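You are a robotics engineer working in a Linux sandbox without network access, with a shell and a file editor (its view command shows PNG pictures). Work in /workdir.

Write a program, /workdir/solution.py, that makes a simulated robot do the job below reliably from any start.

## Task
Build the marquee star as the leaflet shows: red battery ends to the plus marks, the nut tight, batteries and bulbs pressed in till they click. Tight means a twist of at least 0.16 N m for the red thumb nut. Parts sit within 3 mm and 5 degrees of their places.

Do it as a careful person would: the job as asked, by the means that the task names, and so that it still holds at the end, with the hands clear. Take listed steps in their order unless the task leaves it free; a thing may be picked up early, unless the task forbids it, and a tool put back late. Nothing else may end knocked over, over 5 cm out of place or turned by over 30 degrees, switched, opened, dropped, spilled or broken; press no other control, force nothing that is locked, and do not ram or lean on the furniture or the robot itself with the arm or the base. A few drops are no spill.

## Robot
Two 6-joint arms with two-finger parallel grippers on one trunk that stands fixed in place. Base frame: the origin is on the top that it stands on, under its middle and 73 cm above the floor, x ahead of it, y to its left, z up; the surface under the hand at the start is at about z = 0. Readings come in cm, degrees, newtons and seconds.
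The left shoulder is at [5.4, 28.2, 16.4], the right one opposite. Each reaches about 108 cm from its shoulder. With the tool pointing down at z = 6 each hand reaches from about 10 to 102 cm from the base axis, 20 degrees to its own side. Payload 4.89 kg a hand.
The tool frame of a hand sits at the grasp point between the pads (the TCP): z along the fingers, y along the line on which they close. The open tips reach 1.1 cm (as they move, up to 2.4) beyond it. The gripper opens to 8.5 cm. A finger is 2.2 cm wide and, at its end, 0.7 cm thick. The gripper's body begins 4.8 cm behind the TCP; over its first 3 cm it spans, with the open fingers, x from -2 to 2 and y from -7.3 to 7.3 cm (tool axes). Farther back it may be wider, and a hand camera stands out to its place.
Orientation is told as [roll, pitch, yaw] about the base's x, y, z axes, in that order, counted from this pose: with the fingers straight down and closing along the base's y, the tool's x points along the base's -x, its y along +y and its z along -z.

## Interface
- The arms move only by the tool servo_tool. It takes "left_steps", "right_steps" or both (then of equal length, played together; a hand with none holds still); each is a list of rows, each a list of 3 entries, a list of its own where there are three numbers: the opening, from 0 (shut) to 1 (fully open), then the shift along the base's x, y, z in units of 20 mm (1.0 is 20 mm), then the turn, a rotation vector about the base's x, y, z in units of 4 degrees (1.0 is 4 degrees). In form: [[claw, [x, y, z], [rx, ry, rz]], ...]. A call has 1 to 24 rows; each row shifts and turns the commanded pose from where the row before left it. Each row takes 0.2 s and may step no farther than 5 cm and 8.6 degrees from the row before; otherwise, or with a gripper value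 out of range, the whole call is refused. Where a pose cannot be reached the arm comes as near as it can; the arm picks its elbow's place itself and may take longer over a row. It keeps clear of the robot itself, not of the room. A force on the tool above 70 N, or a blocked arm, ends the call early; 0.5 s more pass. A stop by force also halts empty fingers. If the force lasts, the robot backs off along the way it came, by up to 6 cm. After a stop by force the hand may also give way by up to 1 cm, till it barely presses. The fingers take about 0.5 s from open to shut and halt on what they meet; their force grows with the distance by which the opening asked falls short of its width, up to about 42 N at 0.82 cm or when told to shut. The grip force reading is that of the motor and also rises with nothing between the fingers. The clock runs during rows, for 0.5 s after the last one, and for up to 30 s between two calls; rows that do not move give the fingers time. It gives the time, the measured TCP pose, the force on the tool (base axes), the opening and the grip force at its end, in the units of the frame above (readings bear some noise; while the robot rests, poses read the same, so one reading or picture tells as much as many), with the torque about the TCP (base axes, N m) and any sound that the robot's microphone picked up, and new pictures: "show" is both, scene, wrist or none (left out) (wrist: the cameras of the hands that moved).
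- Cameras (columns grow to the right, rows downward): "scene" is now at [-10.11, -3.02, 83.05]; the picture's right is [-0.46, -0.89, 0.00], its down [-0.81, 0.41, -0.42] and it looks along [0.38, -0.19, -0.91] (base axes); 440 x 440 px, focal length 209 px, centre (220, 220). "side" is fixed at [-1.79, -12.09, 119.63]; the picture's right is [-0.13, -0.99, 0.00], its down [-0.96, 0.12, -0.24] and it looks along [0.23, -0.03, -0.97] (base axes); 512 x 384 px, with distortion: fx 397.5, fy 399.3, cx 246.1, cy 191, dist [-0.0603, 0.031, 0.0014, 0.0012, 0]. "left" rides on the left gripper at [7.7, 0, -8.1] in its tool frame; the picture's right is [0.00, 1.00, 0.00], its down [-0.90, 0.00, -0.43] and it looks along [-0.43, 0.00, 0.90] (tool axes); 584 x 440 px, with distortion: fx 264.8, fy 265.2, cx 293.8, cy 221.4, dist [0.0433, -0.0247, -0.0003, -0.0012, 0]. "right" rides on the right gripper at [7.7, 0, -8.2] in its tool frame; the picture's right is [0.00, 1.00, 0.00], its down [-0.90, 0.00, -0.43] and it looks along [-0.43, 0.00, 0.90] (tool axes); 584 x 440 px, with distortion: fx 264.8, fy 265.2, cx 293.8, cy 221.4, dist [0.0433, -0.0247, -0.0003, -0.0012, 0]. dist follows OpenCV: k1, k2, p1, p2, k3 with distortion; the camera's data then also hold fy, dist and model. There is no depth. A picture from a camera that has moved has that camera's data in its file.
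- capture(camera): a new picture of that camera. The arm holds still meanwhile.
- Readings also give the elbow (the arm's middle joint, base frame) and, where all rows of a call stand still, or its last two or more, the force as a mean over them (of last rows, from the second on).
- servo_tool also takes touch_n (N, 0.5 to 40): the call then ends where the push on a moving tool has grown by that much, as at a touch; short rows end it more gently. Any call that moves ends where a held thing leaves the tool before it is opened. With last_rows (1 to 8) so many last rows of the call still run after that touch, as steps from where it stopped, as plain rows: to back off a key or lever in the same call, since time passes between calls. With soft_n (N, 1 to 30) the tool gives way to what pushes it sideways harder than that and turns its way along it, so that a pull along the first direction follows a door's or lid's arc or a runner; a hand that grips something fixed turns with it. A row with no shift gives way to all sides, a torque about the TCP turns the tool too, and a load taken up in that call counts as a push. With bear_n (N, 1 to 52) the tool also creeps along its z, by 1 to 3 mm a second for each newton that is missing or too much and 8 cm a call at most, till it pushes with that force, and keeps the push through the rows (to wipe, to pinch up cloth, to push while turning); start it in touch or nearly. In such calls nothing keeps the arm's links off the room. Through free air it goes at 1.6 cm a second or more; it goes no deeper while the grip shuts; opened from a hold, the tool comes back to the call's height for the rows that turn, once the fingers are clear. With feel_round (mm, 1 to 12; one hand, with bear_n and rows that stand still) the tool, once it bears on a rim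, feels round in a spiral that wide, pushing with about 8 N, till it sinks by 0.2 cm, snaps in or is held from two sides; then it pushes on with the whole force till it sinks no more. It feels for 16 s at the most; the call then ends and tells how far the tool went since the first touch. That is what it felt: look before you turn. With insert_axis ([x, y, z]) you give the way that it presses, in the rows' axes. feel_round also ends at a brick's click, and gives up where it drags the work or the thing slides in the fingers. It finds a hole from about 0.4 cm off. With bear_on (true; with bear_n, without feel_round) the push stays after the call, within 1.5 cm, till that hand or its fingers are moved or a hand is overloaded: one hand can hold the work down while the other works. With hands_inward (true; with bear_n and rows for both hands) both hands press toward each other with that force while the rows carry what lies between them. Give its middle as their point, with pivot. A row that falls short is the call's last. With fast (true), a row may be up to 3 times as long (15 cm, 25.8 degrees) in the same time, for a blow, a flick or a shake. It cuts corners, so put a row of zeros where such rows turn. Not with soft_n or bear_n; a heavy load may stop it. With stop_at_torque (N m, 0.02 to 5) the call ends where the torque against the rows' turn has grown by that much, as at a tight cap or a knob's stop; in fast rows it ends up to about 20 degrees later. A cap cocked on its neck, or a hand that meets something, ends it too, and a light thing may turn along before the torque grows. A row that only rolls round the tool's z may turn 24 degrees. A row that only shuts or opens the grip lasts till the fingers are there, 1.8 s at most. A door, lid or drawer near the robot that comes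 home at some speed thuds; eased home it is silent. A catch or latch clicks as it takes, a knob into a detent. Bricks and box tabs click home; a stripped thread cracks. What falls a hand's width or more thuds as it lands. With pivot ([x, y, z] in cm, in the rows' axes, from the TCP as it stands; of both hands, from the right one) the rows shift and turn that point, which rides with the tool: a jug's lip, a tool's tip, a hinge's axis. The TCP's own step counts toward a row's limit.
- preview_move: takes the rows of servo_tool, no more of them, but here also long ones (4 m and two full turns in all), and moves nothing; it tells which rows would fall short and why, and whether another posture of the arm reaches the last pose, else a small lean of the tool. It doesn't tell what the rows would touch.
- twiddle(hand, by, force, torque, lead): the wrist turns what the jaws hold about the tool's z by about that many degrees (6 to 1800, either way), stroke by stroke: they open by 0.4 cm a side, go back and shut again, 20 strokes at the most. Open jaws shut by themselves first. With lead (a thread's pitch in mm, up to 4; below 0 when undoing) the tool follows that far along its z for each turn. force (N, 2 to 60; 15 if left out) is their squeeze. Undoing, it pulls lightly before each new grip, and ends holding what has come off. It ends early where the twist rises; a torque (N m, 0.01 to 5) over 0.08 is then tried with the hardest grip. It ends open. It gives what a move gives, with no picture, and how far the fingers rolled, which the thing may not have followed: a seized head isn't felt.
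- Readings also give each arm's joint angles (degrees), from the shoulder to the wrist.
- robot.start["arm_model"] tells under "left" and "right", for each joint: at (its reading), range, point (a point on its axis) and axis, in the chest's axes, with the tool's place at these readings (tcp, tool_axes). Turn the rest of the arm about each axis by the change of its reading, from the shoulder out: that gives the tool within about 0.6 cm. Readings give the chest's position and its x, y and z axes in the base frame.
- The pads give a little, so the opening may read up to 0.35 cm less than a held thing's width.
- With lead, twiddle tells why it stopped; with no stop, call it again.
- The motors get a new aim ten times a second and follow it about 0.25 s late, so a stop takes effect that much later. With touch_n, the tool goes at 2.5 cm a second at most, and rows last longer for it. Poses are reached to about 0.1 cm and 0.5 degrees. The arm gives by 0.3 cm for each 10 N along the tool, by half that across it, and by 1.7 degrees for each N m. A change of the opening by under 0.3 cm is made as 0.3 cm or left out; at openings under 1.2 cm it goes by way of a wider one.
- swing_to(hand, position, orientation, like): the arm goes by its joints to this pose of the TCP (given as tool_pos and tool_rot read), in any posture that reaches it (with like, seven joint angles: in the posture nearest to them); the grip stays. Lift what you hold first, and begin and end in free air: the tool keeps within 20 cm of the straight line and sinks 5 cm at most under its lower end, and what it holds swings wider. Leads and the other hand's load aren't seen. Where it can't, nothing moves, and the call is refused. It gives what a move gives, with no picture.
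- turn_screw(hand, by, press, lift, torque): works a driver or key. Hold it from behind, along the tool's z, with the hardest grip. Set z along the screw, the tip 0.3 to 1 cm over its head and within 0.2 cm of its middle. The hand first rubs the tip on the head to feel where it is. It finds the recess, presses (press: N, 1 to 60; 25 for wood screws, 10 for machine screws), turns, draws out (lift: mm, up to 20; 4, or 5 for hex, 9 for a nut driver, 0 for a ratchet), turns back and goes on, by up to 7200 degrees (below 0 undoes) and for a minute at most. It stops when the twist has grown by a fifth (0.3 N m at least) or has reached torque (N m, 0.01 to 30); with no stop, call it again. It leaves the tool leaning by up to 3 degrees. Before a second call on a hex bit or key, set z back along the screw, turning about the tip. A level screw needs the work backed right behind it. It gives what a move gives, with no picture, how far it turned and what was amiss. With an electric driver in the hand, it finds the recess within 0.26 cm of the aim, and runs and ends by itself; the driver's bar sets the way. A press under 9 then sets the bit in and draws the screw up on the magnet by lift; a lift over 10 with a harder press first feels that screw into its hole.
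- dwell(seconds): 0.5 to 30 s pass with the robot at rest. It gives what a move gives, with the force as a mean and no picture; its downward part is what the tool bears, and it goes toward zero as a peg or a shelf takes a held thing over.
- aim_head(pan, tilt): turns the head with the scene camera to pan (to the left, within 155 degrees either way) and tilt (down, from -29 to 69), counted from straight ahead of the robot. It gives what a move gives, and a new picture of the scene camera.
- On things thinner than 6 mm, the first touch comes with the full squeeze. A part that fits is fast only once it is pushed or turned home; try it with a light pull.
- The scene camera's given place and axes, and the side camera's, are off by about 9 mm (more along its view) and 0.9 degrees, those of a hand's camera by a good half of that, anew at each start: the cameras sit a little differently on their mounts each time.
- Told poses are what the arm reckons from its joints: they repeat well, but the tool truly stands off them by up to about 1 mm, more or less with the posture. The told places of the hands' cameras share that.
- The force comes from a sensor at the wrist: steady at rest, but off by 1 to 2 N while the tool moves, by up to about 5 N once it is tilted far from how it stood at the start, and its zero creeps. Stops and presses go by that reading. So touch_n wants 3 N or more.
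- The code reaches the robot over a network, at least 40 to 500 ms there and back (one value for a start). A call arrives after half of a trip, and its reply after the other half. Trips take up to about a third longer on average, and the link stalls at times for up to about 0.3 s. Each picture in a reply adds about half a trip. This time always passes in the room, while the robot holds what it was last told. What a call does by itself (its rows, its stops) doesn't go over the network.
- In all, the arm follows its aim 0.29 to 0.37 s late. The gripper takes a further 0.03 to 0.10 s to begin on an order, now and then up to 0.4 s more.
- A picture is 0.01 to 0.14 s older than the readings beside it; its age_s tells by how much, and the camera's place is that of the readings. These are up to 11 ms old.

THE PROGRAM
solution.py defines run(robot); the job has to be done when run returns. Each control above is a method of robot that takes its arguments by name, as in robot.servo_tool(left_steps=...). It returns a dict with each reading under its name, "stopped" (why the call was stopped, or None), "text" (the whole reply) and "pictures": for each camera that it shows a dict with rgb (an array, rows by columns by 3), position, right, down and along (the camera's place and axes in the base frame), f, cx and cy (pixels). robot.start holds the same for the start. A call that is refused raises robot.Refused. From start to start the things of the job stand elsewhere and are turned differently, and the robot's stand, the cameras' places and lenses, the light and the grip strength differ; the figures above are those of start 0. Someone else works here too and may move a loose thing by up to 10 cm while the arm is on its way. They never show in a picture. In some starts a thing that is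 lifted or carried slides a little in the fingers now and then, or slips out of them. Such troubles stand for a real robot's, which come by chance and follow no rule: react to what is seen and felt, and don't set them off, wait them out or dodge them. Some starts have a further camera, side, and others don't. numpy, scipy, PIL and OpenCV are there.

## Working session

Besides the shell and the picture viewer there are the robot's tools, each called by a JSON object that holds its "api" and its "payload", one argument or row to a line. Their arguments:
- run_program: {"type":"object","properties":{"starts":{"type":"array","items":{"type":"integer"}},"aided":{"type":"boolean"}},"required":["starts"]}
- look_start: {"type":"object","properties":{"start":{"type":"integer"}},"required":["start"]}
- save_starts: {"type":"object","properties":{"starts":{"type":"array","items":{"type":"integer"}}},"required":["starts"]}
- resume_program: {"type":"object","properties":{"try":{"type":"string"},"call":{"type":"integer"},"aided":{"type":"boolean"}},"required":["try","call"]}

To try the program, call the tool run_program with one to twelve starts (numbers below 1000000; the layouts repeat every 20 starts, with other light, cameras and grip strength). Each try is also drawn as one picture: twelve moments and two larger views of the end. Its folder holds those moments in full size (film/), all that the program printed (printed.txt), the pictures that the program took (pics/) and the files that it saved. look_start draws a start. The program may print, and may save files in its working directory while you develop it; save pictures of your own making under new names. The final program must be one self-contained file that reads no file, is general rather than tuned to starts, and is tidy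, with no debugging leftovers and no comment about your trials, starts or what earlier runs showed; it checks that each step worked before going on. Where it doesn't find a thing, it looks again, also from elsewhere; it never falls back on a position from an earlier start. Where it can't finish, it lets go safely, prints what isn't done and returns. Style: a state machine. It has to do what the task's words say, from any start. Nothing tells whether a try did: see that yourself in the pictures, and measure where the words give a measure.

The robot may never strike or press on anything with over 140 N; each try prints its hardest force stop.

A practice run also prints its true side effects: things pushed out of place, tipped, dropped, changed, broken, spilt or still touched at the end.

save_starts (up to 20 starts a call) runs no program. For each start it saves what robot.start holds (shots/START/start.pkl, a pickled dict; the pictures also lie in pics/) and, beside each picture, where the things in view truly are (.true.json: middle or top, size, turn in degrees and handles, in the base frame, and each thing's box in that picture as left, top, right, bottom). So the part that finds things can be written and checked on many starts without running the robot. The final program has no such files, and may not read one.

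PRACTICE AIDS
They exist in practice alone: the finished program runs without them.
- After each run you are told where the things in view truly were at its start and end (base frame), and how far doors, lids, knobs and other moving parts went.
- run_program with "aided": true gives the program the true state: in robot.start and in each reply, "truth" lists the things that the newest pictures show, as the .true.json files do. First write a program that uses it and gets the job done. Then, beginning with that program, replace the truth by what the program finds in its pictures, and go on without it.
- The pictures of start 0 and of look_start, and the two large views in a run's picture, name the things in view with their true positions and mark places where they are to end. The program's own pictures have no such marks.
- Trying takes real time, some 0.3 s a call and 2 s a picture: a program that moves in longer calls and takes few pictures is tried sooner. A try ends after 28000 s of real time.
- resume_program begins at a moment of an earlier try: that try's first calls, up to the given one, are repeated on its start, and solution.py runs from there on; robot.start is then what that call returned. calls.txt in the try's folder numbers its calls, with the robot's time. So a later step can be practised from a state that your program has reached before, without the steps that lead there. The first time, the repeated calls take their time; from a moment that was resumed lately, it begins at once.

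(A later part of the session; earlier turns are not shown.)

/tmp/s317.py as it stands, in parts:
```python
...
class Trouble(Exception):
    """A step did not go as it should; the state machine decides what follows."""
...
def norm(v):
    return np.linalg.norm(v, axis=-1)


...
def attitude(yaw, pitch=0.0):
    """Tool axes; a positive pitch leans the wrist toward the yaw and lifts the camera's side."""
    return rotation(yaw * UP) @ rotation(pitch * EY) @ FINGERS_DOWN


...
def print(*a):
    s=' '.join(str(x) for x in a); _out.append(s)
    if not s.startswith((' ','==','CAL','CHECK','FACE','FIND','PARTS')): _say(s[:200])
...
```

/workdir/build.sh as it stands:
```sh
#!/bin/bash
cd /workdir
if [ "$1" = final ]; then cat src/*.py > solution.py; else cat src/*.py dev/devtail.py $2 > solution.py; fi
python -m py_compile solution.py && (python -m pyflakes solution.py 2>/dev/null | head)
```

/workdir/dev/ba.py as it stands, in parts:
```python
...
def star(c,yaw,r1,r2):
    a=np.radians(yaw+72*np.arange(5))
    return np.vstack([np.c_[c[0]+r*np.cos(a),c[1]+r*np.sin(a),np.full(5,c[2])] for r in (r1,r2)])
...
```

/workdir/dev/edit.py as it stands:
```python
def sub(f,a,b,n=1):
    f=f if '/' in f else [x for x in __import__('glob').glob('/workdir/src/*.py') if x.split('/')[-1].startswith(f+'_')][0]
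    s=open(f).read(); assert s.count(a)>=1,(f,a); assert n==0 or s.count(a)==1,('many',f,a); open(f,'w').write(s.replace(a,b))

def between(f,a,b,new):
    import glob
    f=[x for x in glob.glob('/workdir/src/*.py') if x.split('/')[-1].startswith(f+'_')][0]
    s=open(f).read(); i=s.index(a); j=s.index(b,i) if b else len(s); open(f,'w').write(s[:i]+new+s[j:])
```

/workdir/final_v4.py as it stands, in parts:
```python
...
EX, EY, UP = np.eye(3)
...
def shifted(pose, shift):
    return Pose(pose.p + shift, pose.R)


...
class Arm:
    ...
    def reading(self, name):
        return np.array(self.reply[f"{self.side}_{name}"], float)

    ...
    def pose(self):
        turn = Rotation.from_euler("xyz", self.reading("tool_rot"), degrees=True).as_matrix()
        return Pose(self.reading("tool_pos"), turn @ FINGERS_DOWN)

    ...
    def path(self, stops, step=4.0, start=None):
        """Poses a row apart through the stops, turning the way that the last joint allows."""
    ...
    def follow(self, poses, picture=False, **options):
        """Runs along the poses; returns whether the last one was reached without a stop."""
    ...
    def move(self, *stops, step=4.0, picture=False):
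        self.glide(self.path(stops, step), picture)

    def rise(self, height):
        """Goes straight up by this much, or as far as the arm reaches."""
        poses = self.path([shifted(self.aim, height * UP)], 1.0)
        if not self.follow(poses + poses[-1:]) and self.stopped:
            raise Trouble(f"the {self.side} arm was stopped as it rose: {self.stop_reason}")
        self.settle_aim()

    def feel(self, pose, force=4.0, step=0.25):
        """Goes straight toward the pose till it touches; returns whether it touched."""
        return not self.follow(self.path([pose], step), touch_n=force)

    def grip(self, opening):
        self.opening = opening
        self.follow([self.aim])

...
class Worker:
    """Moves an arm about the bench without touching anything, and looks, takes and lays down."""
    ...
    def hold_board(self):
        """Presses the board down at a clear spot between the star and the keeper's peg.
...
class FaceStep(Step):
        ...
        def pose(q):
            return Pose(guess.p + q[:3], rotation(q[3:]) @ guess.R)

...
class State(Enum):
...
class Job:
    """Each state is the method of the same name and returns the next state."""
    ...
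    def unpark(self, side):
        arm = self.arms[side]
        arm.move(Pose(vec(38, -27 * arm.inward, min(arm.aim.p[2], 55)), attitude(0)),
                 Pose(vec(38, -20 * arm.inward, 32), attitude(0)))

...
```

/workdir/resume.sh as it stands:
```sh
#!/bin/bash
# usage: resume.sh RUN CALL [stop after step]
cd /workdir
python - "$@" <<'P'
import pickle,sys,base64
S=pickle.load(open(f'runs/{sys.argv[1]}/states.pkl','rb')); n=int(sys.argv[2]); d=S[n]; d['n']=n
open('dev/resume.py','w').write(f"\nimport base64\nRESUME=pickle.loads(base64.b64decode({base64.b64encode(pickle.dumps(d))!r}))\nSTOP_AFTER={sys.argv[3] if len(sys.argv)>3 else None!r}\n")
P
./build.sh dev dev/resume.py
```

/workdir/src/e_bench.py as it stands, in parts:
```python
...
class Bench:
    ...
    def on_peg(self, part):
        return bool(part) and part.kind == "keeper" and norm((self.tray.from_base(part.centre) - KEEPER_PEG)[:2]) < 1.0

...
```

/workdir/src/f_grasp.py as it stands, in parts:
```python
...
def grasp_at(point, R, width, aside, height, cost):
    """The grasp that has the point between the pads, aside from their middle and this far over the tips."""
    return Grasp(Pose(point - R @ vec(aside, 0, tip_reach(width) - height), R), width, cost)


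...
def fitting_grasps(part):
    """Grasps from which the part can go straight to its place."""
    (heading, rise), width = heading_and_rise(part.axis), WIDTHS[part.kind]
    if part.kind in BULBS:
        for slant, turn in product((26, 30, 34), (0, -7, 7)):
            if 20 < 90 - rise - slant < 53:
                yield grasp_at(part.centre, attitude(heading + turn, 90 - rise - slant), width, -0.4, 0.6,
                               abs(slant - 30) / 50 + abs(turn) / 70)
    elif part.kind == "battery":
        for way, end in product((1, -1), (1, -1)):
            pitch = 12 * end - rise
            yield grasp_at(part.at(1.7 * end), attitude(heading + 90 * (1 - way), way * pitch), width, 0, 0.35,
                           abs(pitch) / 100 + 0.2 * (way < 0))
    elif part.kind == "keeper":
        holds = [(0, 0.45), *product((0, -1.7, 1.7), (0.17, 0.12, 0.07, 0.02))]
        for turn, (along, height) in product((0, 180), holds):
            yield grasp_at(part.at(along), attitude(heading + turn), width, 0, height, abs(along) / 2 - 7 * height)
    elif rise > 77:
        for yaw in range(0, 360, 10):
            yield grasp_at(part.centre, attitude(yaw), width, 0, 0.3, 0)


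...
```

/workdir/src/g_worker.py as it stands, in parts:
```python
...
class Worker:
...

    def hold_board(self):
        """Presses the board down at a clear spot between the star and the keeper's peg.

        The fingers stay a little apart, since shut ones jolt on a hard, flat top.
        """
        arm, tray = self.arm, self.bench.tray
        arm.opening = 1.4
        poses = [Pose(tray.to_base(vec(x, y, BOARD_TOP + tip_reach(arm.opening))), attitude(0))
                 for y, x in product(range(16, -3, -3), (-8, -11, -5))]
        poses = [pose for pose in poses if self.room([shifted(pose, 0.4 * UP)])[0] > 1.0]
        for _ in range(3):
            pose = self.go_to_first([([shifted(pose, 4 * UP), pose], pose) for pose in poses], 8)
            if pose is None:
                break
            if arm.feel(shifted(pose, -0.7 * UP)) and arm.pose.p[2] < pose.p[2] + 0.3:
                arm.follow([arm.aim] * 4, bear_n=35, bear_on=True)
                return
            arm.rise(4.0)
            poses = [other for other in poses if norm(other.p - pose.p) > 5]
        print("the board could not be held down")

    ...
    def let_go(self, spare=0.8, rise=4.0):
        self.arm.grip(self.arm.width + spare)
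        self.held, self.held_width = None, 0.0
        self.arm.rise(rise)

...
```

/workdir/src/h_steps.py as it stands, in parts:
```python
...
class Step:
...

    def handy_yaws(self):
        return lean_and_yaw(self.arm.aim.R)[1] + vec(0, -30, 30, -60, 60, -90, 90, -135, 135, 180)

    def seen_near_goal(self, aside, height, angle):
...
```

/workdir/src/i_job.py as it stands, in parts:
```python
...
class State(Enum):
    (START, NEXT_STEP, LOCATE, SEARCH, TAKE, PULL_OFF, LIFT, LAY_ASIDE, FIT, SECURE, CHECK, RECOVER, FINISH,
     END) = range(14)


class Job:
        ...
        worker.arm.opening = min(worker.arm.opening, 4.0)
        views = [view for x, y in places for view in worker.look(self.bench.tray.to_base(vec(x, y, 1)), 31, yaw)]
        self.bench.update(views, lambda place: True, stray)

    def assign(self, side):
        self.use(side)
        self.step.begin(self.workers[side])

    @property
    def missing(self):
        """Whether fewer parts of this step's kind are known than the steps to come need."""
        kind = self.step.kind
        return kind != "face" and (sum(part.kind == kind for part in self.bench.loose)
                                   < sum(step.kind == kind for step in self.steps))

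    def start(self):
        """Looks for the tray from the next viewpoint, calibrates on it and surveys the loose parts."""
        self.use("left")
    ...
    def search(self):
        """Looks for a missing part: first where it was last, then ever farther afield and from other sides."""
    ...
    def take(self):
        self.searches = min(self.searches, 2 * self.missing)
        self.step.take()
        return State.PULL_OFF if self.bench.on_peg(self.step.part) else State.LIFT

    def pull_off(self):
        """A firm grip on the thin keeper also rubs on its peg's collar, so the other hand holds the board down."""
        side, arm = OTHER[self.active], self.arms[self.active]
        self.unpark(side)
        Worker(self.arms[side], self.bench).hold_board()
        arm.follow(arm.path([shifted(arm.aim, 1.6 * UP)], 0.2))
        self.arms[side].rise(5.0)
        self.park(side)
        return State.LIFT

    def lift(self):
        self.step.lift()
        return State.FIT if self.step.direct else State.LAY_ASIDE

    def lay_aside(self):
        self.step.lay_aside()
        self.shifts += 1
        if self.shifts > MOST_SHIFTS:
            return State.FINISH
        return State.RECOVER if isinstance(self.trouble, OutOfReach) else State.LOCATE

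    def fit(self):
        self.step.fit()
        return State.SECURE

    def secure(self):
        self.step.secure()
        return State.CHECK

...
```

{"api": "resume_program", "payload": {
  "try": "053_start400",
  "call": 85
}}

```text
start 400: the program ran to its end; ended at 177 s after 0 calls; force stops 0; side effects: none; picture: runs/058_start400/film.png
truly, at the start (base frame, cm): battery keeper middle [20.2, 10.5, 1.9], turned -90.0 degrees; star face middle [24.4, -63.1, 1.8], turned 93.0 degrees; glitter rosette middle [47.9, 1.5, 1.4], turned -110.0 degrees; teal battery middle [38.0, -10.6, 1.6], turned 167.0 degrees; teal battery middle [22.5, 20.5, 0.7], turned -47.0 degrees; red thumb nut middle [45.6, 14.0, 1.6], turned -40.0 degrees; red bulb middle [11.2, -3.7, 0.9], turned -80.0 degrees; red bulb middle [22.1, 0.9, 1.8], turned 172.0 degrees; red bulb middle [23.2, -3.2, 1.8], turned 99.0 degrees; red bulb middle [40.1, 6.1, 1.8], turned 25.0 degrees; red bulb middle [10.4, -0.3, 0.9], turned 39.0 degrees; gold bulb middle [37.5, -4.9, 1.8], turned -113.0 degrees; gold bulb middle [25.4, 16.7, 0.9], turned 161.0 degrees; gold bulb middle [35.5, 22.7, 0.9], turned -175.0 degrees; gold bulb middle [18.5, 6.2, 1.8], turned 144.0 degrees; gold bulb middle [34.8, 11.5, 1.8], turned 174.0 degrees
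truly, at the end (base frame, cm): battery keeper middle [20.2, 10.5, 1.9], turned -90.0 degrees; star face middle [24.4, -63.1, 1.8], turned 93.0 degrees; glitter rosette middle [47.9, 1.5, 1.4], turned -110.0 degrees; teal battery middle [26.2, -26.9, 2.1], turned -91.0 degrees; teal battery middle [30.4, -26.9, 2.1], turned -90.0 degrees; red thumb nut middle [45.6, 14.0, 1.6], turned -40.0 degrees; red bulb middle [11.2, -3.7, 0.9], turned -80.0 degrees; red bulb middle [22.1, 0.9, 1.8], turned 172.0 degrees; red bulb middle [23.2, -3.2, 1.8], turned 99.0 degrees; red bulb middle [40.1, 6.1, 1.8], turned 25.0 degrees; red bulb middle [10.4, -0.3, 0.9], turned 39.0 degrees; gold bulb middle [37.5, -4.9, 1.8], turned -113.0 degrees; gold bulb middle [25.4, 16.7, 0.9], turned 161.0 degrees; gold bulb middle [35.5, 22.7, 0.9], turned -175.0 degrees; gold bulb middle [18.5, 6.2, 1.8], turned 144.0 degrees; gold bulb middle [34.8, 11.5, 1.8], turned 174.0 degrees
['t: 176.6', 'left_tool_pos: [30.44, -26.74, 8.98]', 'right_tool_pos: [37.97, -23.99, 85.02]']
```

{"api": "resume_program", "payload": {
  "try": "053_start411",
  "call": 96
}}

```text
start 411: the program ran to its end; ended at 247 s after 0 calls; force stops 1, the hardest at 72 N; side effects: mq cell is still touched; picture: runs/059_start411/film.png
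truly, at the start (base frame, cm): battery keeper middle [25.2, 15.5, 1.9], turned -90.0 degrees; star face middle [29.1, -56.3, 1.8], turned 114.0 degrees; glitter rosette middle [41.5, 28.5, 0.5], turned 168.0 degrees; teal battery middle [19.9, 2.7, 1.6], turned 64.0 degrees; teal battery middle [27.0, 0.1, 1.6], turned 72.0 degrees; red thumb nut middle [30.6, 20.9, 0.9], turned 102.0 degrees; red bulb middle [37.6, 22.1, 0.9], turned 47.0 degrees; red bulb middle [47.7, 16.5, 1.8], turned -154.0 degrees; red bulb middle [42.8, 13.4, 1.8], turned -47.0 degrees; red bulb middle [48.7, -0.2, 1.8], turned -112.0 degrees; red bulb middle [33.1, 10.1, 1.8], turned 3.0 degrees; gold bulb middle [29.0, 26.4, 0.9], turned 84.0 degrees; gold bulb middle [22.4, 20.7, 1.3], turned 127.0 degrees; gold bulb middle [44.1, 7.1, 1.8], turned -79.0 degrees; gold bulb middle [43.9, 1.7, 1.8], turned -122.0 degrees; gold bulb middle [32.6, 15.7, 1.8], turned 152.0 degrees
truly, at the end (base frame, cm): battery keeper middle [25.2, 15.5, 1.9], turned -90.0 degrees; star face middle [29.1, -56.3, 1.8], turned 114.0 degrees; glitter rosette middle [41.5, 28.5, 0.5], turned 168.0 degrees; teal battery middle [35.5, -22.0, 2.1], turned -91.0 degrees; teal battery middle [31.3, -22.0, 2.2], turned -90.0 degrees; red thumb nut middle [30.6, 20.9, 0.9], turned 102.0 degrees; red bulb middle [37.6, 22.1, 0.9], turned 47.0 degrees; red bulb middle [47.7, 16.5, 1.8], turned -154.0 degrees; red bulb middle [42.8, 13.4, 1.8], turned -47.0 degrees; red bulb middle [48.7, -0.2, 1.8], turned -111.0 degrees; red bulb middle [33.1, 10.1, 1.8], turned 3.0 degrees; gold bulb middle [29.0, 26.4, 0.9], turned 84.0 degrees; gold bulb middle [22.4, 20.7, 1.3], turned 127.0 degrees; gold bulb middle [44.1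, 7.1, 1.8], turned -79.0 degrees; gold bulb middle [43.9, 1.7, 1.8], turned -122.0 degrees; gold bulb middle [32.6, 15.7, 1.8], turned 152.0 degrees
['t: 247.2', 'left_tool_pos: [35.52, -21.94, 5.14]', 'right_tool_pos: [37.95, -24.04, 84.99]', 'heard: snap', 'stops so far: 1, the hardest at 72 N', 'stopped in row 4 (left hand): the force on the tool passed its limit at 72 N (the readings are from after the stop); the commanded pose is now the measured one']
```

{"api": "resume_program", "payload": {
  "try": "053_start317",
  "call": 72
}}

```text
start 317: the program ran to its end; ended at 188 s after 0 calls; force stops 0; side effects: mq cell is still touched; picture: runs/060_start317/film.png
truly, at the start (base frame, cm): battery keeper middle [25.2, 15.5, 1.9], turned -90.0 degrees; star face middle [34.1, -59.8, 1.8], turned -60.0 degrees; glitter rosette middle [47.6, 3.0, 1.4], turned -140.0 degrees; teal battery middle [25.6, 9.7, 1.6], turned -9.0 degrees; teal battery middle [22.2, 19.8, 1.6], turned 0.0 degrees; red thumb nut middle [48.0, 28.8, 0.7], turned 132.0 degrees; red bulb middle [44.7, -3.8, 1.8], turned 91.0 degrees; red bulb middle [28.8, 21.7, 0.9], turned 49.0 degrees; red bulb middle [15.5, -1.5, 0.9], turned -111.0 degrees; red bulb middle [51.2, 15.1, 1.8], turned 44.0 degrees; red bulb middle [18.4, 6.7, 0.9], turned 169.0 degrees; gold bulb middle [45.2, 9.8, 1.8], turned 18.0 degrees; gold bulb middle [37.4, 25.6, 0.9], turned 62.0 degrees; gold bulb middle [43.5, 26.2, 0.9], turned 72.0 degrees; gold bulb middle [31.9, 4.5, 1.8], turned 157.0 degrees; gold bulb middle [26.5, 26.3, 0.9], turned 141.0 degrees
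truly, at the end (base frame, cm): battery keeper middle [25.2, 15.5, 1.9], turned -90.0 degrees; star face middle [34.1, -59.8, 1.8], turned -60.0 degrees; glitter rosette middle [47.6, 3.0, 1.4], turned -140.0 degrees; teal battery middle [31.1, -22.0, 2.2], turned -90.0 degrees; teal battery middle [35.3, -22.0, 2.1], turned -90.0 degrees; red thumb nut middle [48.0, 28.8, 0.7], turned 132.0 degrees; red bulb middle [44.7, -3.8, 1.8], turned 91.0 degrees; red bulb middle [28.8, 21.7, 0.9], turned 49.0 degrees; red bulb middle [15.5, -1.5, 0.9], turned -111.0 degrees; red bulb middle [51.2, 15.1, 1.8], turned 44.0 degrees; red bulb middle [18.4, 6.7, 0.9], turned 169.0 degrees; gold bulb middle [45.2, 9.8, 1.8], turned 18.0 degrees; gold bulb middle [37.4, 25.6, 0.9], turned 62.0 degrees; gold bulb middle [43.5, 26.2, 0.9], turned 72.0 degrees; gold bulb middle [31.9, 4.5, 1.8], turned 153.0 degrees; gold bulb middle [26.5, 26.3, 0.9], turned 141.0 degrees
['t: 187.4', 'left_tool_pos: [35.36, -21.82, 5.19]', 'right_tool_pos: [37.98, -24.09, 84.95]', 'heard: snap']
```

```bash
cd /workdir; cat solution.py
```

```text
def run(robot):
    print([l[:160] for l in robot.start["text"].split("\n") if l.startswith(("stop", "heard", "t:", "left_tool_pos", "right_tool_pos"))])
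```

{"api": "resume_program", "payload": {
  "try": "053_start400",
  "call": 98
}}

```text
start 400: the program ran to its end; ended at 207 s after 0 calls; force stops 1, the hardest at 76 N; side effects: marquee board is still touched; mq keeper is still touched; picture: runs/061_start400/film.png
truly, at the start (base frame, cm): battery keeper middle [20.2, 10.5, 1.9], turned -90.0 degrees; star face middle [24.4, -63.1, 1.8], turned 93.0 degrees; glitter rosette middle [47.9, 1.5, 1.4], turned -110.0 degrees; teal battery middle [38.0, -10.6, 1.6], turned 167.0 degrees; teal battery middle [22.5, 20.5, 0.7], turned -47.0 degrees; red thumb nut middle [45.6, 14.0, 1.6], turned -40.0 degrees; red bulb middle [11.2, -3.7, 0.9], turned -80.0 degrees; red bulb middle [22.1, 0.9, 1.8], turned 172.0 degrees; red bulb middle [23.2, -3.2, 1.8], turned 99.0 degrees; red bulb middle [40.1, 6.1, 1.8], turned 25.0 degrees; red bulb middle [10.4, -0.3, 0.9], turned 39.0 degrees; gold bulb middle [37.5, -4.9, 1.8], turned -113.0 degrees; gold bulb middle [25.4, 16.7, 0.9], turned 161.0 degrees; gold bulb middle [35.5, 22.7, 0.9], turned -175.0 degrees; gold bulb middle [18.5, 6.2, 1.8], turned 144.0 degrees; gold bulb middle [34.8, 11.5, 1.8], turned 174.0 degrees
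truly, at the end (base frame, cm): battery keeper middle [20.2, 10.5, 2.0], turned -89.0 degrees; star face middle [24.4, -63.1, 1.8], turned 93.0 degrees; glitter rosette middle [47.9, 1.5, 1.4], turned -110.0 degrees; teal battery middle [26.2, -26.9, 2.1], turned -91.0 degrees; teal battery middle [30.4, -26.9, 2.1], turned -90.0 degrees; red thumb nut middle [45.6, 14.0, 1.6], turned -40.0 degrees; red bulb middle [11.2, -3.7, 0.9], turned -80.0 degrees; red bulb middle [22.1, 0.9, 1.8], turned 173.0 degrees; red bulb middle [23.2, -3.2, 1.8], turned 98.0 degrees; red bulb middle [40.1, 6.1, 1.8], turned 26.0 degrees; red bulb middle [10.4, -0.3, 0.9], turned 39.0 degrees; gold bulb middle [37.5, -4.9, 1.8], turned -113.0 degrees; gold bulb middle [35.5, 22.7, 0.9], turned -175.0 degrees; gold bulb middle [18.5, 6.2, 1.8], turned 144.0 degrees; star shell middle [29.6, -26.9, 4.0], turned -90.0 degrees; marquee star project board middle [42.7, -27.0, 1.6], turned -90.0 degrees
['t: 207.3', 'left_tool_pos: [20.21, 10.52, 3.81]', 'right_tool_pos: [20.16, -13.82, 3.33]', 'stops so far: 1, the hardest at 76 N', 'stopped in row 4 (right hand): the force on the tool passed its limit at 76 N (the readings are from after the stop); the commanded pose is now the measured one']
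```

{"api": "resume_program", "payload": {
  "try": "053_start317",
  "call": 86
}}

```text
start 317: the program ran to its end; ended at 226 s after 0 calls; force stops 1, the hardest at 70 N; side effects: marquee board is still touched; mq keeper is still touched; picture: runs/062_start317/film.png
truly, at the start (base frame, cm): battery keeper middle [25.2, 15.5, 1.9], turned -90.0 degrees; star face middle [34.1, -59.8, 1.8], turned -60.0 degrees; glitter rosette middle [47.6, 3.0, 1.4], turned -140.0 degrees; teal battery middle [25.6, 9.7, 1.6], turned -9.0 degrees; teal battery middle [22.2, 19.8, 1.6], turned 0.0 degrees; red thumb nut middle [48.0, 28.8, 0.7], turned 132.0 degrees; red bulb middle [44.7, -3.8, 1.8], turned 91.0 degrees; red bulb middle [28.8, 21.7, 0.9], turned 49.0 degrees; red bulb middle [15.5, -1.5, 0.9], turned -111.0 degrees; red bulb middle [51.2, 15.1, 1.8], turned 44.0 degrees; red bulb middle [18.4, 6.7, 0.9], turned 169.0 degrees; gold bulb middle [45.2, 9.8, 1.8], turned 18.0 degrees; gold bulb middle [37.4, 25.6, 0.9], turned 62.0 degrees; gold bulb middle [43.5, 26.2, 0.9], turned 72.0 degrees; gold bulb middle [31.9, 4.5, 1.8], turned 157.0 degrees; gold bulb middle [26.5, 26.3, 0.9], turned 141.0 degrees
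truly, at the end (base frame, cm): battery keeper middle [25.2, 15.6, 2.1], turned -90.0 degrees; star face middle [34.1, -59.8, 1.8], turned -60.0 degrees; glitter rosette middle [47.6, 3.0, 1.4], turned -140.0 degrees; teal battery middle [31.1, -22.0, 2.2], turned -90.0 degrees; teal battery middle [35.3, -22.0, 2.1], turned -90.0 degrees; red bulb middle [44.7, -3.7, 1.8], turned 92.0 degrees; red bulb middle [28.8, 21.7, 0.9], turned 49.0 degrees; red bulb middle [15.5, -1.5, 0.9], turned -111.0 degrees; red bulb middle [51.2, 15.1, 1.8], turned 45.0 degrees; red bulb middle [18.4, 6.7, 0.9], turned 169.0 degrees; gold bulb middle [45.2, 9.8, 1.8], turned 18.0 degrees; gold bulb middle [37.4, 25.6, 0.9], turned 62.0 degrees; gold bulb middle [31.9, 4.5, 1.8], turned 152.0 degrees; gold bulb middle [26.5, 26.3, 0.9], turned 141.0 degrees; star shell middle [34.5, -22.0, 4.0], turned -90.0 degrees; marquee star project board middle [47.7, -22.0, 1.6], turned -90.0 degrees
['t: 226.1', 'left_tool_pos: [25.17, 15.55, 4.08]', 'right_tool_pos: [25.15, -8.8, 3.33]', 'stops so far: 1, the hardest at 70 N', 'stopped in row 4 (right hand): the force on the tool passed its limit at 70 N (the readings are from after the stop); the commanded pose is now the measured one']
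```

```bash
cd /workdir && cp final_v4.py solution.py && grep -n "== next" runs/054_start400/log.txt | head -4 && cat > dev/ex_pull.py <<'E'

def pull_off(self):
    side, arm = 'right', self.arms['left']; R=self.arms[side]
    self.unpark(side)
    W=Worker(R, self.bench)
    W.hold_board()
    base=arm.aim
    for opening,dz in ((0.0,0),(1.65,0),(1.3,0),(0.0,0.1),(0.0,0.2),(0.0,0.3),(0.0,0.4)):
        arm.grip(2.8); arm.move(shifted(base,dz*UP)); z0=arm.pose.p[2]; arm.grip(opening); arm.follow([arm.aim]*3)
        out=[]; here=arm.aim; g=arm.reading('gripper_force'); w=arm.width
        for k in range(8):
            arm.follow([shifted(arm.aim,0.12*UP)]+[shifted(arm.aim,0.12*UP)]*2)
            out.append((round(arm.pose.p[2]-z0,2),arm.reading('wrist_force')[2],arm.reading('wrist_force')[2]*0+np.array(arm.reply['right_wrist_force'])[2]))
        _say('open',opening,'dz',dz,'z0',z0,'g',g,'w',w,' '.join(f'{a}:{b:.0f}/{c:.0f}' for a,b,c in out))
        arm.feel(here,3.0)
    arm.grip(2.8); R.rise(3.0) if 0 else R.follow(R.path([shifted(R.aim,3*UP)],1.0))
    return State.END
Job.pull_off=pull_off
E
K=$(grep "== next" runs/054_start400/log.txt | sed -n 3p | tr -dc 0-9); echo $K; ./resume.sh 054_start400 $K keeper && cat dev/ex_pull.py >> solution.py
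```

```text
16:== next [41]
35:== next [63]
55:== next [86]
91:== next [137]
86
```

{"api": "resume_program", "payload": {
  "try": "054_start400",
  "call": 86,
  "aided": true
}}

```text
start 400: the program ran to its end; ended at 320 s after 106 calls; force stops 1, the hardest at 82 N; side effects: none; picture: runs/063_start400/film.png
truly, at the start (base frame, cm): battery keeper middle [20.2, 10.5, 1.9], turned -90.0 degrees; star face middle [24.4, -63.1, 1.8], turned 93.0 degrees; glitter rosette middle [47.9, 1.5, 1.4], turned -110.0 degrees; teal battery middle [38.0, -10.6, 1.6], turned 167.0 degrees; teal battery middle [22.5, 20.5, 0.7], turned -47.0 degrees; red thumb nut middle [45.6, 14.0, 1.6], turned -40.0 degrees; red bulb middle [11.2, -3.7, 0.9], turned -80.0 degrees; red bulb middle [22.1, 0.9, 1.8], turned 172.0 degrees; red bulb middle [23.2, -3.2, 1.8], turned 99.0 degrees; red bulb middle [40.1, 6.1, 1.8], turned 25.0 degrees; red bulb middle [10.4, -0.3, 0.9], turned 39.0 degrees; gold bulb middle [37.5, -4.9, 1.8], turned -113.0 degrees; gold bulb middle [25.4, 16.7, 0.9], turned 161.0 degrees; gold bulb middle [35.5, 22.7, 0.9], turned -175.0 degrees; gold bulb middle [18.5, 6.2, 1.8], turned 144.0 degrees; gold bulb middle [34.8, 11.5, 1.8], turned 174.0 degrees
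truly, at the end (base frame, cm): battery keeper middle [20.2, 10.6, 1.9], turned -91.0 degrees; star face middle [24.4, -63.1, 1.8], turned 93.0 degrees; glitter rosette middle [47.9, 1.5, 1.4], turned -110.0 degrees; teal battery middle [26.1, -27.0, 2.1], turned -90.0 degrees; teal battery middle [30.3, -27.0, 2.1], turned -91.0 degrees; red thumb nut middle [45.6, 14.0, 1.6], turned -40.0 degrees; red bulb middle [11.2, -3.7, 0.9], turned -80.0 degrees; red bulb middle [22.1, 0.9, 1.8], turned 173.0 degrees; red bulb middle [23.2, -3.2, 1.8], turned 98.0 degrees; red bulb middle [40.1, 6.1, 1.8], turned 26.0 degrees; red bulb middle [10.4, -0.3, 0.9], turned 39.0 degrees; gold bulb middle [37.5, -4.9, 1.8], turned -113.0 degrees; gold bulb middle [25.4, 16.7, 0.9], turned 161.0 degrees; gold bulb middle [35.5, 22.7, 0.9], turned -175.0 degrees; gold bulb middle [18.5, 6.2, 1.8], turned 144.0 degrees; gold bulb middle [34.8, 11.5, 1.8], turned 174.0 degrees
open 0.0 dz 0 z0 3.87 g 38.2 w 1.8 0.02:-3/1 0.02:-6/1 0.37:0/1 0.45:-0/1 0.54:-0/1 0.71:-0/1 0.8:-0/1 0.91:-0/1
open 1.65 dz 0 z0 3.97 g 17.1 w 1.8 0.07:-0/1 0.18:-0/1 0.37:-0/1 0.47:-1/1 0.54:-0/1 0.65:-0/1 0.82:-0/1 0.91:-0/1
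open 1.3 dz 0 z0 3.98 g 18.0 w 1.8 0.09:0/1 0.19:-0/1 0.29:-0/1 0.37:-0/1 0.6:-0/1 0.69:-0/1 0.77:-0/1 0.86:-0/1
open 0.0 dz 0.1 z0 4.04 g 37.9 w 1.8 0.09:0/1 0.19:-0/1 0.29:-1/1 0.47:-0/1 0.58:0/1 0.67:0/1 0.77:0/1 1.0:0/1
open 0.0 dz 0.2 z0 4.06 g 37.7 w 1.8 0.18:0/1 0.3:0/1 0.39:-0/1 0.5:0/1 0.65:-0/1 0.77:0/1 0.87:-0/1 1.02:-0/1
open 0.0 dz 0.3 z0 4.24 g 37.8 w 1.8 0.11:0/1 0.2:0/1 0.31:-0/1 0.45:0/1 0.58:-0/1 0.67:0/1 0.85:0/1 0.96:0/1
open 0.0 dz 0.4 z0 4.35 g 27.3 w 0.0 0.17:4/1 0.17:1/1 0.27:0/1 0.37:0/1 0.55:0/1 0.66:0/1 0.76:0/1 0.85:0/1
real 506 sim 319.8 calls 192 left ['keeper'] 14
```

```bash
cd /workdir && cat > dev/ex_pull.py <<'E'

def pull_off(self):
    arm = self.arms['left']
    base=arm.aim
    for dz in (-0.3,-0.2,-0.13,-0.07,0,0.05,0.1,0.15,0.2,0.25,0.3,0.35):
        arm.grip(2.8); arm.move(shifted(base,dz*UP)); z1=arm.pose.p[2]; arm.grip(0.0); arm.follow([arm.aim]*3); z0=arm.pose.p[2]
        out=[]; here=arm.aim; g=arm.reading('gripper_force'); w=arm.width
        for k in range(7):
            arm.follow([shifted(arm.aim,0.12*UP)]+[shifted(arm.aim,0.12*UP)]*2)
            out.append((round(arm.pose.p[2]-z0,2),arm.reading('wrist_force')[2]))
            if out[-1][0]>0.45: break
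        _say('dz',dz,'z',z1,z0,'g',g,'w',w,' '.join(f'{a}:{b:.0f}' for a,b in out))
        arm.feel(here,3.0,0.1)
    arm.grip(2.8)
    return State.END
Job.pull_off=pull_off
E
./resume.sh 054_start400 86 keeper && cat dev/ex_pull.py >> solution.py; grep -h "inhand" runs/0[2-5]*/log.txt | python -c "
import sys,re
import numpy as np
n=0
for l in sys.stdin:
    m=re.search(r'moved \[(.*?)\] ([\d.]+)',l); v=np.array(m.group(1).split(),float); n+=1
    if np.linalg.norm(v)>0.45 or float(m.group(2))>10: print(l[:150].rstrip())
print(n)" | tail -30
```

```text
  inhand [107] [ 0.27 -0.04  1.62] [ 1.   -0.    0.01] moved [ 0.27 -0.04 -0.4 ] 0.0 s 0.52 lean,yaw 1.0 0.0 true [33.3, -31.9, 8.9] err [-0.23 -0.08
  inhand [106] [0.3  0.06 1.63] [ 1. -0. -0.] moved [ 0.3   0.06 -0.4 ] 0.0 s 0.51 lean,yaw 0.0 0.0 true [28.2, -26.9, 8.9] err [-0.36  0.04  0.2 ] ti
  inhand [119] [ 0.26 -0.02  1.59] [1. 0. 0.] moved [ 0.26 -0.02 -0.43] 0.0 s 0.57 lean,yaw 0.0 0.0 true [33.2, -21.8, 8.8] err [-0.18  0.04  0.29] ti
  inhand [207] [ 0.35 -0.09  1.57] [ 1. -0.  0.] moved [ 0.35 -0.09 -0.45] 0.0 s 0.59 lean,yaw 0.0 -0.0 true [33.2, -22.1, 8.9] err [-0.2  -0.14  0.3
325
```

{"api": "resume_program", "payload": {
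  "try": "054_start400",
  "call": 86,
  "aided": true
}}

```text
start 400: the program ran to its end; ended at 347 s after 128 calls; force stops 0; side effects: none; picture: runs/064_start400/film.png
truly, at the start (base frame, cm): battery keeper middle [20.2, 10.5, 1.9], turned -90.0 degrees; star face middle [24.4, -63.1, 1.8], turned 93.0 degrees; glitter rosette middle [47.9, 1.5, 1.4], turned -110.0 degrees; teal battery middle [38.0, -10.6, 1.6], turned 167.0 degrees; teal battery middle [22.5, 20.5, 0.7], turned -47.0 degrees; red thumb nut middle [45.6, 14.0, 1.6], turned -40.0 degrees; red bulb middle [11.2, -3.7, 0.9], turned -80.0 degrees; red bulb middle [22.1, 0.9, 1.8], turned 172.0 degrees; red bulb middle [23.2, -3.2, 1.8], turned 99.0 degrees; red bulb middle [40.1, 6.1, 1.8], turned 25.0 degrees; red bulb middle [10.4, -0.3, 0.9], turned 39.0 degrees; gold bulb middle [37.5, -4.9, 1.8], turned -113.0 degrees; gold bulb middle [25.4, 16.7, 0.9], turned 161.0 degrees; gold bulb middle [35.5, 22.7, 0.9], turned -175.0 degrees; gold bulb middle [18.5, 6.2, 1.8], turned 144.0 degrees; gold bulb middle [34.8, 11.5, 1.8], turned 174.0 degrees
truly, at the end (base frame, cm): battery keeper middle [20.1, 10.6, 1.9], turned -90.0 degrees; star face middle [24.4, -63.1, 1.8], turned 93.0 degrees; glitter rosette middle [47.9, 1.5, 1.4], turned -110.0 degrees; red thumb nut middle [45.6, 14.0, 1.6], turned -40.0 degrees; red bulb middle [11.2, -3.7, 0.9], turned -80.0 degrees; red bulb middle [22.1, 0.9, 1.8], turned 173.0 degrees; red bulb middle [23.2, -3.2, 1.8], turned 98.0 degrees; red bulb middle [40.1, 6.2, 1.8], turned 26.0 degrees; red bulb middle [10.4, -0.3, 0.9], turned 39.0 degrees; gold bulb middle [25.4, 16.7, 0.9], turned 161.0 degrees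; gold bulb middle [35.5, 22.7, 0.9], turned -175.0 degrees; gold bulb middle [18.5, 6.2, 1.8], turned 144.0 degrees; gold bulb middle [34.8, 11.5, 1.8], turned 174.0 degrees; star shell middle [29.5, -27.0, 4.0], turned -90.0 degrees; marquee star project board middle [42.7, -27.0, 1.6], turned -90.0 degrees
dz -0.3 z 3.5 3.52 g 37.3 w 1.8 0.0:-2 0.0:-6 0.0:-9 0.03:-14 0.09:-14 0.18:-17 0.31:-17
dz -0.2 z 3.65 3.68 g 37.7 w 1.8 0.0:-2 0.0:-6 0.0:-9 0.04:-14 0.08:-14 0.21:-16 0.79:-0
dz -0.13 z 3.76 3.78 g 37.8 w 1.8 0.0:-3 0.01:-6 0.01:-9 0.07:-12 0.61:0
dz -0.07 z 3.84 3.86 g 37.7 w 1.8 0.0:-3 0.0:-7 0.34:-0 0.43:-0 0.53:-0
dz 0 z 3.83 3.86 g 38.0 w 1.8 0.01:-4 0.03:-8 0.42:0 0.52:0
dz 0.05 z 3.96 3.96 g 37.3 w 1.8 0.09:-0 0.18:0 0.27:-0 0.4:-0 0.59:-0
dz 0.1 z 3.96 3.97 g 37.5 w 1.8 0.11:0 0.21:0 0.37:0 0.46:0
dz 0.15 z 4.01 4.06 g 37.8 w 1.8 0.01:1 0.19:-0 0.27:-0 0.37:0 0.58:-0
dz 0.2 z 4.03 4.13 g 38.0 w 1.8 0.11:0 0.2:-0 0.31:-0 0.39:-0 0.57:-0
dz 0.25 z 4.12 4.13 g 37.5 w 1.8 0.11:1 0.18:0 0.36:0 0.47:0
dz 0.3 z 4.2 4.2 g 37.7 w 1.8 0.12:0 0.21:0 0.3:-0 0.46:-0
dz 0.35 z 4.21 4.21 g 37.4 w 1.8 0.1:0 0.3:0 0.37:-0 0.47:-0
real 363 sim 346.6 calls 214 left ['keeper'] 14
```

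```bash
cd /workdir/dev && cat > e.py <<'E'
from edit import *
between('f','''        holds = [(0, 0.45), *product''','''            yield grasp_at(part.at(along), attitude(heading + turn), width, 0, height''','''        for turn, along, height in product((0, 180), (0, -1.7, 1.7), (0.28, 0.17, 0.12, 0.07, 0.02)):
''')
between('g','''    def hold_board(self):''','''    @property
    def holding''','')
between('i','''    def pull_off(self):''','''    def lift(self):''','')
sub('i','''        return State.PULL_OFF if self.bench.on_peg(self.step.part) else State.LIFT''','''        return State.LIFT''')
sub('i','''    (START, NEXT_STEP, LOCATE, SEARCH, TAKE, PULL_OFF, LIFT, LAY_ASIDE, FIT, SECURE, CHECK, RECOVER, FINISH,
     END) = range(14)''','''    START, NEXT_STEP, LOCATE, SEARCH, TAKE, LIFT, LAY_ASIDE, FIT, SECURE, CHECK, RECOVER, FINISH, END = range(13)''')
sub('h','''    def handy_yaws(self):
        return self.bench.star.yaw + vec(90, -90, 0, 180)
''','''    def lift(self):
        """Too deep a grip also pinches the collar of the keeper's peg. A light pull tells; then it is taken higher."""
        arm, worker = self.arm, self.worker
        for _ in range(3):
            start = arm.aim
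            if not arm.feel(shifted(start, 0.6 * UP), 7.0, 0.05):
                super().lift()
                return
            arm.grip(worker.held_width + 0.5)
            arm.move(shifted(start, 0.15 * UP))
            arm.grip(0.0)
            worker.held.centre[2] += 0.15
        worker.let_go(self.spare, 5.5)
        raise Trouble("the keeper does not come off its peg")

    def handy_yaws(self):
        return self.bench.star.yaw + vec(90, -90, 0, 180)
''')
E
python e.py; cd /workdir; sed -n '/def fitting_grasps/,/def shifting/p' src/f_grasp.py; sed -n '/second battery:fit/,/keeper:locate/p' runs/054_start411/log.txt | cut -c1-220; echo; sed -n '/battery:secure/,/== next/p' runs/054_start408/log.txt | cut -c1-200
```

```text
def fitting_grasps(part):
    """Grasps from which the part can go straight to its place."""
    (heading, rise), width = heading_and_rise(part.axis), WIDTHS[part.kind]
    if part.kind in BULBS:
        for slant, turn in product((26, 30, 34), (0, -7, 7)):
            if 20 < 90 - rise - slant < 53:
                yield grasp_at(part.centre, attitude(heading + turn, 90 - rise - slant), width, -0.4, 0.6,
                               abs(slant - 30) / 50 + abs(turn) / 70)
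    elif part.kind == "battery":
        for way, end in product((1, -1), (1, -1)):
            pitch = 12 * end - rise
            yield grasp_at(part.at(1.7 * end), attitude(heading + 90 * (1 - way), way * pitch), width, 0, 0.35,
                           abs(pitch) / 100 + 0.2 * (way < 0))
    elif part.kind == "keeper":
        for turn, along, height in product((0, 180), (0, -1.7, 1.7), (0.28, 0.17, 0.12, 0.07, 0.02)):
            yield grasp_at(part.at(along), attitude(heading + turn), width, 0, height, abs(along) / 2 - 7 * height)
    elif rise > 77:
        for yaw in range(0, 360, 10):
            yield grasp_at(part.centre, attitude(yaw), width, 0, 0.3, 0)


def shifting_grasps(part):
== second battery:fit [70 173.4]
  inhand [73] [-1.66 -0.    2.43] [-0.98 -0.    0.21] moved [0. 0. 0.] 0.0 s 0.71 lean,yaw 12.0 -90.0 true [35.3, -22.2, 9.2] err [ 0.06  0.23 -0.02] tilt 11 yaw -89.0 z [8.4, 10.1]
  TRACK [0.14 0.04 0.  ] -0.01
    [75 188.4] {'touch_n': 3.0} [35.43, -19.85, 5.51] F [0.2, 1.1, 0.5] w 1.36 
    [76 189.7] {'touch_n': 3.0} [35.43, -19.84, 5.35] F [0.4, 1.2, 0.5] w 1.36 stopped in row 3 (left hand): touch
    [77 191.0] servo_t [35.44, -19.84, 5.35] F [0.1, 1.7, 0.6] w 1.76 
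== second battery:secure [78 193.4]
    [81 201.0] {'touch_n': 4.0} [35.45, -21.98, 5.77] F [-0.5, 0.7, 0.6] w 0.0 stopped in row 10 (left hand): touch
CHECK top second battery 0.6284505670156184
    [82 202.8] {'bear_n': 12} [35.45, -22.0, 5.75] F [-2.3, 4.0, 11.3] w 0.0 
    [83 204.5] {'bear_n': 19} [35.45, -22.0, 5.75] F [-3.8, 6.1, 17.8] w 0.0 
    [84 208.3] {'bear_n': 6} [35.47, -21.86, 5.7] F [-0.6, 5.6, 6.7] w 0.0 
    [85 210.0] {'bear_n': 25} [35.47, -21.86, 5.69] F [-4.3, 11.7, 26.3] w 0.0 
    [86 211.8] {'bear_n': 31} [35.48, -21.88, 5.68] F [-5.0, 13.1, 30.5] w 0.0 
    [87 213.5] {'bear_n': 38} [35.49, -21.89, 5.68] F [-6.0, 15.0, 37.1] w 0.0 
== second battery:check [88 215.6]
second battery: the battery is not in its place
== second battery:recover [88 215.6]
    [89 217.0] servo_t [35.42, -21.98, 7.96] F [-0.7, 1.5, -0.9] w 0.8 
  TRACK [ 0.14 -0.1   0.  ] -0.14
== second battery:secure [93 223.5]
    [96 229.3] {'touch_n': 4.0} [35.32, -22.12, 5.79] F [-0.3, 0.6, 1.5] w 0.0 stopped in row 10 (left hand): touch
CHECK top second battery 0.6484505670156184
    [97 231.1] {'bear_n': 12} [35.32, -22.12, 5.77] F [-2.4, 4.0, 11.7] w 0.0 
    [98 232.8] {'bear_n': 19} [35.32, -22.12, 5.76] F [-4.0, 7.0, 20.1] w 0.0 
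    [99 236.7] {'bear_n': 6} [35.37, -22.05, 5.74] F [-1.6, 2.3, 6.7] w 0.0 
    [100 238.5] {'bear_n': 25} [35.36, -22.06, 5.72] F [-3.9, 10.3, 24.5] w 0.0 
    [101 240.2] {'bear_n': 31} [35.36, -22.06, 5.71] F [-5.2, 12.4, 31.2] w 0.0 
    [102 241.9] {'bear_n': 38} [35.37, -22.06, 5.71] F [-7.1, 11.9, 37.4] w 0.0 
== second battery:check [103 244.0]
second battery: the battery is not in its place
== second battery:recover [103 244.0]
    [104 245.4] servo_t [35.31, -22.13, 7.9] F [0.1, 0.6, -0.8] w 0.8 
== second battery:locate [105 247.3]
== second battery:search [105 247.3]
PARTS ['gol', 'gol', 'gol', 'gol', 'gol', 'kee', 'nut', 'red', 'red', 'red', 'red', 'red', 'ros']
== second battery:locate [111 257.2]
== second battery:search [111 257.2]
PARTS ['bat', 'gol', 'gol', 'gol', 'gol', 'gol', 'kee', 'nut', 'red', 'red', 'red', 'red', 'red', 'ros']
== second battery:locate [133 296.6]
  part [ 35.48 -22.09   2.71] [ 0.01 -0.97  0.24] 0.63 true [35.5, -22.1, 2.6] err [-0.02  0.01  0.11] tilt 18 yaw -89.0 z [1.2, 4.0]
== second battery:take [136 323.3]
    [140 332.8] {'touch_n': 4.0} [35.54, -24.1, 5.16] F [0.3, 0.9, 0.8] w 1.81 
    [141 334.2] servo_t [35.55, -24.1, 5.17] F [0.3, 0.9, 1.2] w 1.36 
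== second battery:lift [141 334.2]
== second battery:lay_aside [142 336.6]
    [146 350.1] {'touch_n': 3.0} [51.89, 24.48, 3.21] F [-0.7, 1.0, 0.7] w 1.36 
    [147 351.4] {'touch_n': 3.0} [51.86, 24.47, 2.76] F [-1.9, 1.5, 2.7] w 1.36 
    [148 352.7] servo_t [51.88, 24.46, 2.67] F [-0.8, 0.7, 0.0] w 2.16 
== second battery:locate [149 354.9]
  part [49.83 26.06  0.71] [ 0.76 -0.65  0.03] 0.63 true [49.9, 26.1, 0.7] err [-0.07 -0.04  0.01] tilt 11 yaw -40.0 z [-0.1, 1.5]
== second battery:take [152 359.4]
    [156 367.7] {'touch_n': 4.0} [51.44, 24.72, 2.74] F [-0.2, 1.3, 0.5] w 2.96 
    [157 369.1] servo_t [51.43, 24.72, 2.74] F [-0.3, 1.1, 0.6] w 1.41 
== second battery:lift [157 369.1]
== second battery:fit [158 371.5]
  inhand [161] [ 1.57 -0.01  2.54] [-0.97 -0.01 -0.24] moved [-0.09 -0.01  0.11] 1.9 s 0.66 lean,yaw 12.0 -90.0 true [35.4, -22.0, 9.2] err [ 0.02 -0.09 -0.18] tilt 11 yaw -91.0 z [8.3, 10.1]
  TRACK [ 0.17 -0.11  0.  ] -0.20
    [163 386.7] {'touch_n': 3.0} [35.48, -24.17, 5.5] F [-0.8, 0.7, 0.2] w 1.36 
    [164 388.3] {'touch_n': 3.0} [35.49, -24.25, 4.98] F [-1.1, -0.2, 0.7] w 1.36 stopped in row 3 (left hand): touch
    [165 389.7] servo_t [35.49, -24.25, 4.99] F [-0.9, 0.4, 0.5] w 1.76 
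== second battery:secure [166 392.0]
    [169 399.8] {'touch_n': 4.0} [35.47, -22.04, 5.77] F [-0.5, 1.2, 1.3] w 0.0 stopped in row 11 (left hand): touch
CHECK top second battery 0.628450567015618
    [170 401.5] {'bear_n': 12} [35.53, -22.02, 5.18] F [-0.8, 2.9, 4.6] w 0.0 heard: snap
== second battery:check [171 403.6]
  goal [ 35.39 -22.09   2.05] true [35.5, -22.1, 2.1] err [-0.11  0.01 -0.05] tilt 12 yaw -90.0 z [1.3, 3.0]
== next [171]
== keeper:locate [171 403.6]

== first battery:secure [61 107.1]
    [64 114.8] {'touch_n': 4.0} [26.33, -31.86, 5.76] F [0.1, -1.0, 1.2] w 0.0 stopped in row 11 (left hand): touch
CHECK top first battery 0.5680280538889444
    [65 116.6] {'bear_n': 12} [26.32, -31.79, 5.23] F [-1.1, 1.9, 6.0] w 0.0 heard: snap
== first battery:check [66 118.7]
  goal [ 26.23 -31.87   2.1 ] true [26.1, -32.0, 2.2] err [ 0.13  0.13 -0.1 ] tilt 12 yaw -92.0 z [1.3, 3.1]
== next [66]
== second battery:secure [100 196.8]
    [103 204.9] {'touch_n': 4.0} [30.34, -31.94, 5.59] F [0.3, -0.3, 0.1] w 0.0 stopped in row 12 (left hand): touch
CHECK top second battery 0.3980280538889449
    [104 206.6] {'bear_n': 12} [30.36, -31.98, 5.12] F [-1.1, 1.9, 8.3] w 0.0 heard: snap
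== second battery:check [105 208.7]
  goal [ 30.27 -31.86   2.1 ] true [30.3, -32.0, 2.1] err [-0.03  0.14  0.  ] tilt 11 yaw -91.0 z [1.3, 2.9]
== next [105]
```

```bash
cd /workdir && ./resume.sh 054_start400 86 keeper
```

```text
(no output)
```

{"api": "resume_program", "payload": {
  "try": "054_start400",
  "call": 86,
  "aided": true
}}

```text
start 400: the program ran to its end; ended at 219 s after 23 calls; force stops 0; side effects: none; picture: runs/065_start400/film.png
truly, at the start (base frame, cm): battery keeper middle [20.2, 10.5, 1.9], turned -90.0 degrees; star face middle [24.4, -63.1, 1.8], turned 93.0 degrees; glitter rosette middle [47.9, 1.5, 1.4], turned -110.0 degrees; teal battery middle [38.0, -10.6, 1.6], turned 167.0 degrees; teal battery middle [22.5, 20.5, 0.7], turned -47.0 degrees; red thumb nut middle [45.6, 14.0, 1.6], turned -40.0 degrees; red bulb middle [11.2, -3.7, 0.9], turned -80.0 degrees; red bulb middle [22.1, 0.9, 1.8], turned 172.0 degrees; red bulb middle [23.2, -3.2, 1.8], turned 99.0 degrees; red bulb middle [40.1, 6.1, 1.8], turned 25.0 degrees; red bulb middle [10.4, -0.3, 0.9], turned 39.0 degrees; gold bulb middle [37.5, -4.9, 1.8], turned -113.0 degrees; gold bulb middle [25.4, 16.7, 0.9], turned 161.0 degrees; gold bulb middle [35.5, 22.7, 0.9], turned -175.0 degrees; gold bulb middle [18.5, 6.2, 1.8], turned 144.0 degrees; gold bulb middle [34.8, 11.5, 1.8], turned 174.0 degrees
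truly, at the end (base frame, cm): battery keeper middle [28.2, -27.0, 3.0], turned -90.0 degrees; star face middle [24.4, -63.1, 1.8], turned 93.0 degrees; glitter rosette middle [47.9, 1.5, 1.4], turned -110.0 degrees; teal battery middle [26.1, -27.0, 2.1], turned -90.0 degrees; teal battery middle [30.3, -27.0, 2.1], turned -91.0 degrees; red thumb nut middle [45.6, 14.0, 1.6], turned -40.0 degrees; red bulb middle [11.2, -3.7, 0.9], turned -80.0 degrees; red bulb middle [22.1, 0.9, 1.8], turned 172.0 degrees; red bulb middle [23.2, -3.2, 1.8], turned 99.0 degrees; red bulb middle [40.1, 6.1, 1.8], turned 25.0 degrees; red bulb middle [10.4, -0.3, 0.9], turned 39.0 degrees; gold bulb middle [37.5, -4.9, 1.8], turned -113.0 degrees; gold bulb middle [25.4, 16.7, 0.9], turned 161.0 degrees; gold bulb middle [35.5, 22.7, 0.9], turned -175.0 degrees; gold bulb middle [18.5, 6.2, 1.8], turned 144.0 degrees; gold bulb middle [34.8, 11.5, 1.8], turned 174.0 degrees
real 53 sim 218.5 calls 109 left ['star face'] 13
```

```bash
cd /workdir && cat runs/065_start400/log.txt | cut -c1-220; ./resume.sh 054_start400 86 keeper && sed -i 's/(0.28, 0.17, 0.12, 0.07, 0.02)/(0.66,)/' solution.py
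```

```text
== next [86]
== keeper:locate [86 0]
  part [20.22 10.6   1.99] [-1. -0.  0.] 0.74 true [20.2, 10.5, 1.9] err [0.02 0.1  0.09] tilt 0 yaw -90.0 z [1.7, 2.2]
== keeper:take [89 174.3]
    [93 182.8] {'touch_n': 4.0} [20.28, 10.58, 4.06] F [0.7, 0.2, 0.5] w 3.28 
    [94 183.9] servo_t [20.27, 10.59, 4.09] F [0.5, -0.1, 0.1] w 1.8 
== keeper:lift [94 183.9]
    [95 187.1] {'touch_n': 7.0} [20.25, 10.6, 4.62] F [0.4, -0.2, 0.0] w 1.8 
== keeper:fit [96 189.2]
  inhand [98] [0.   0.06 2.17] [ 1. -0. -0.] moved [0.   0.06 0.03] 0.0 s 0.61 lean,yaw 0.0 0.0 true [28.1, -26.9, 8.7] err [ 0.1   0.1  -0.02] tilt 0 yaw -90.0 z [8.5, 9.0]
  TRACK [ 0.03 -0.06  0.  ] -0.07
    [100 201.4] {'touch_n': 4.0} [28.29, -26.95, 5.11] F [-0.1, 0.1, 0.2] w 1.8 
    [101 202.6] servo_t [28.29, -26.96, 5.1] F [-0.1, 0.1, 0.6] w 2.29 
== keeper:secure [102 204.7]
    [105 212.4] {'touch_n': 4.0} [28.28, -26.97, 5.64] F [0.3, 0.1, 1.4] w 1.28 stopped in row 13 (left hand): touch
CHECK top keeper 0.0015842208682737002
  TRACK [ 0.03 -0.02  0.  ] -0.02
CHECK askew 0.20330880683310681
== keeper:check [109 218.5]
  goal [ 28.23 -26.89   2.99] true [28.2, -27.0, 3.0] err [ 0.03  0.11 -0.01] tilt 0 yaw -90.0 z [2.8, 3.2]
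== next [109]
```

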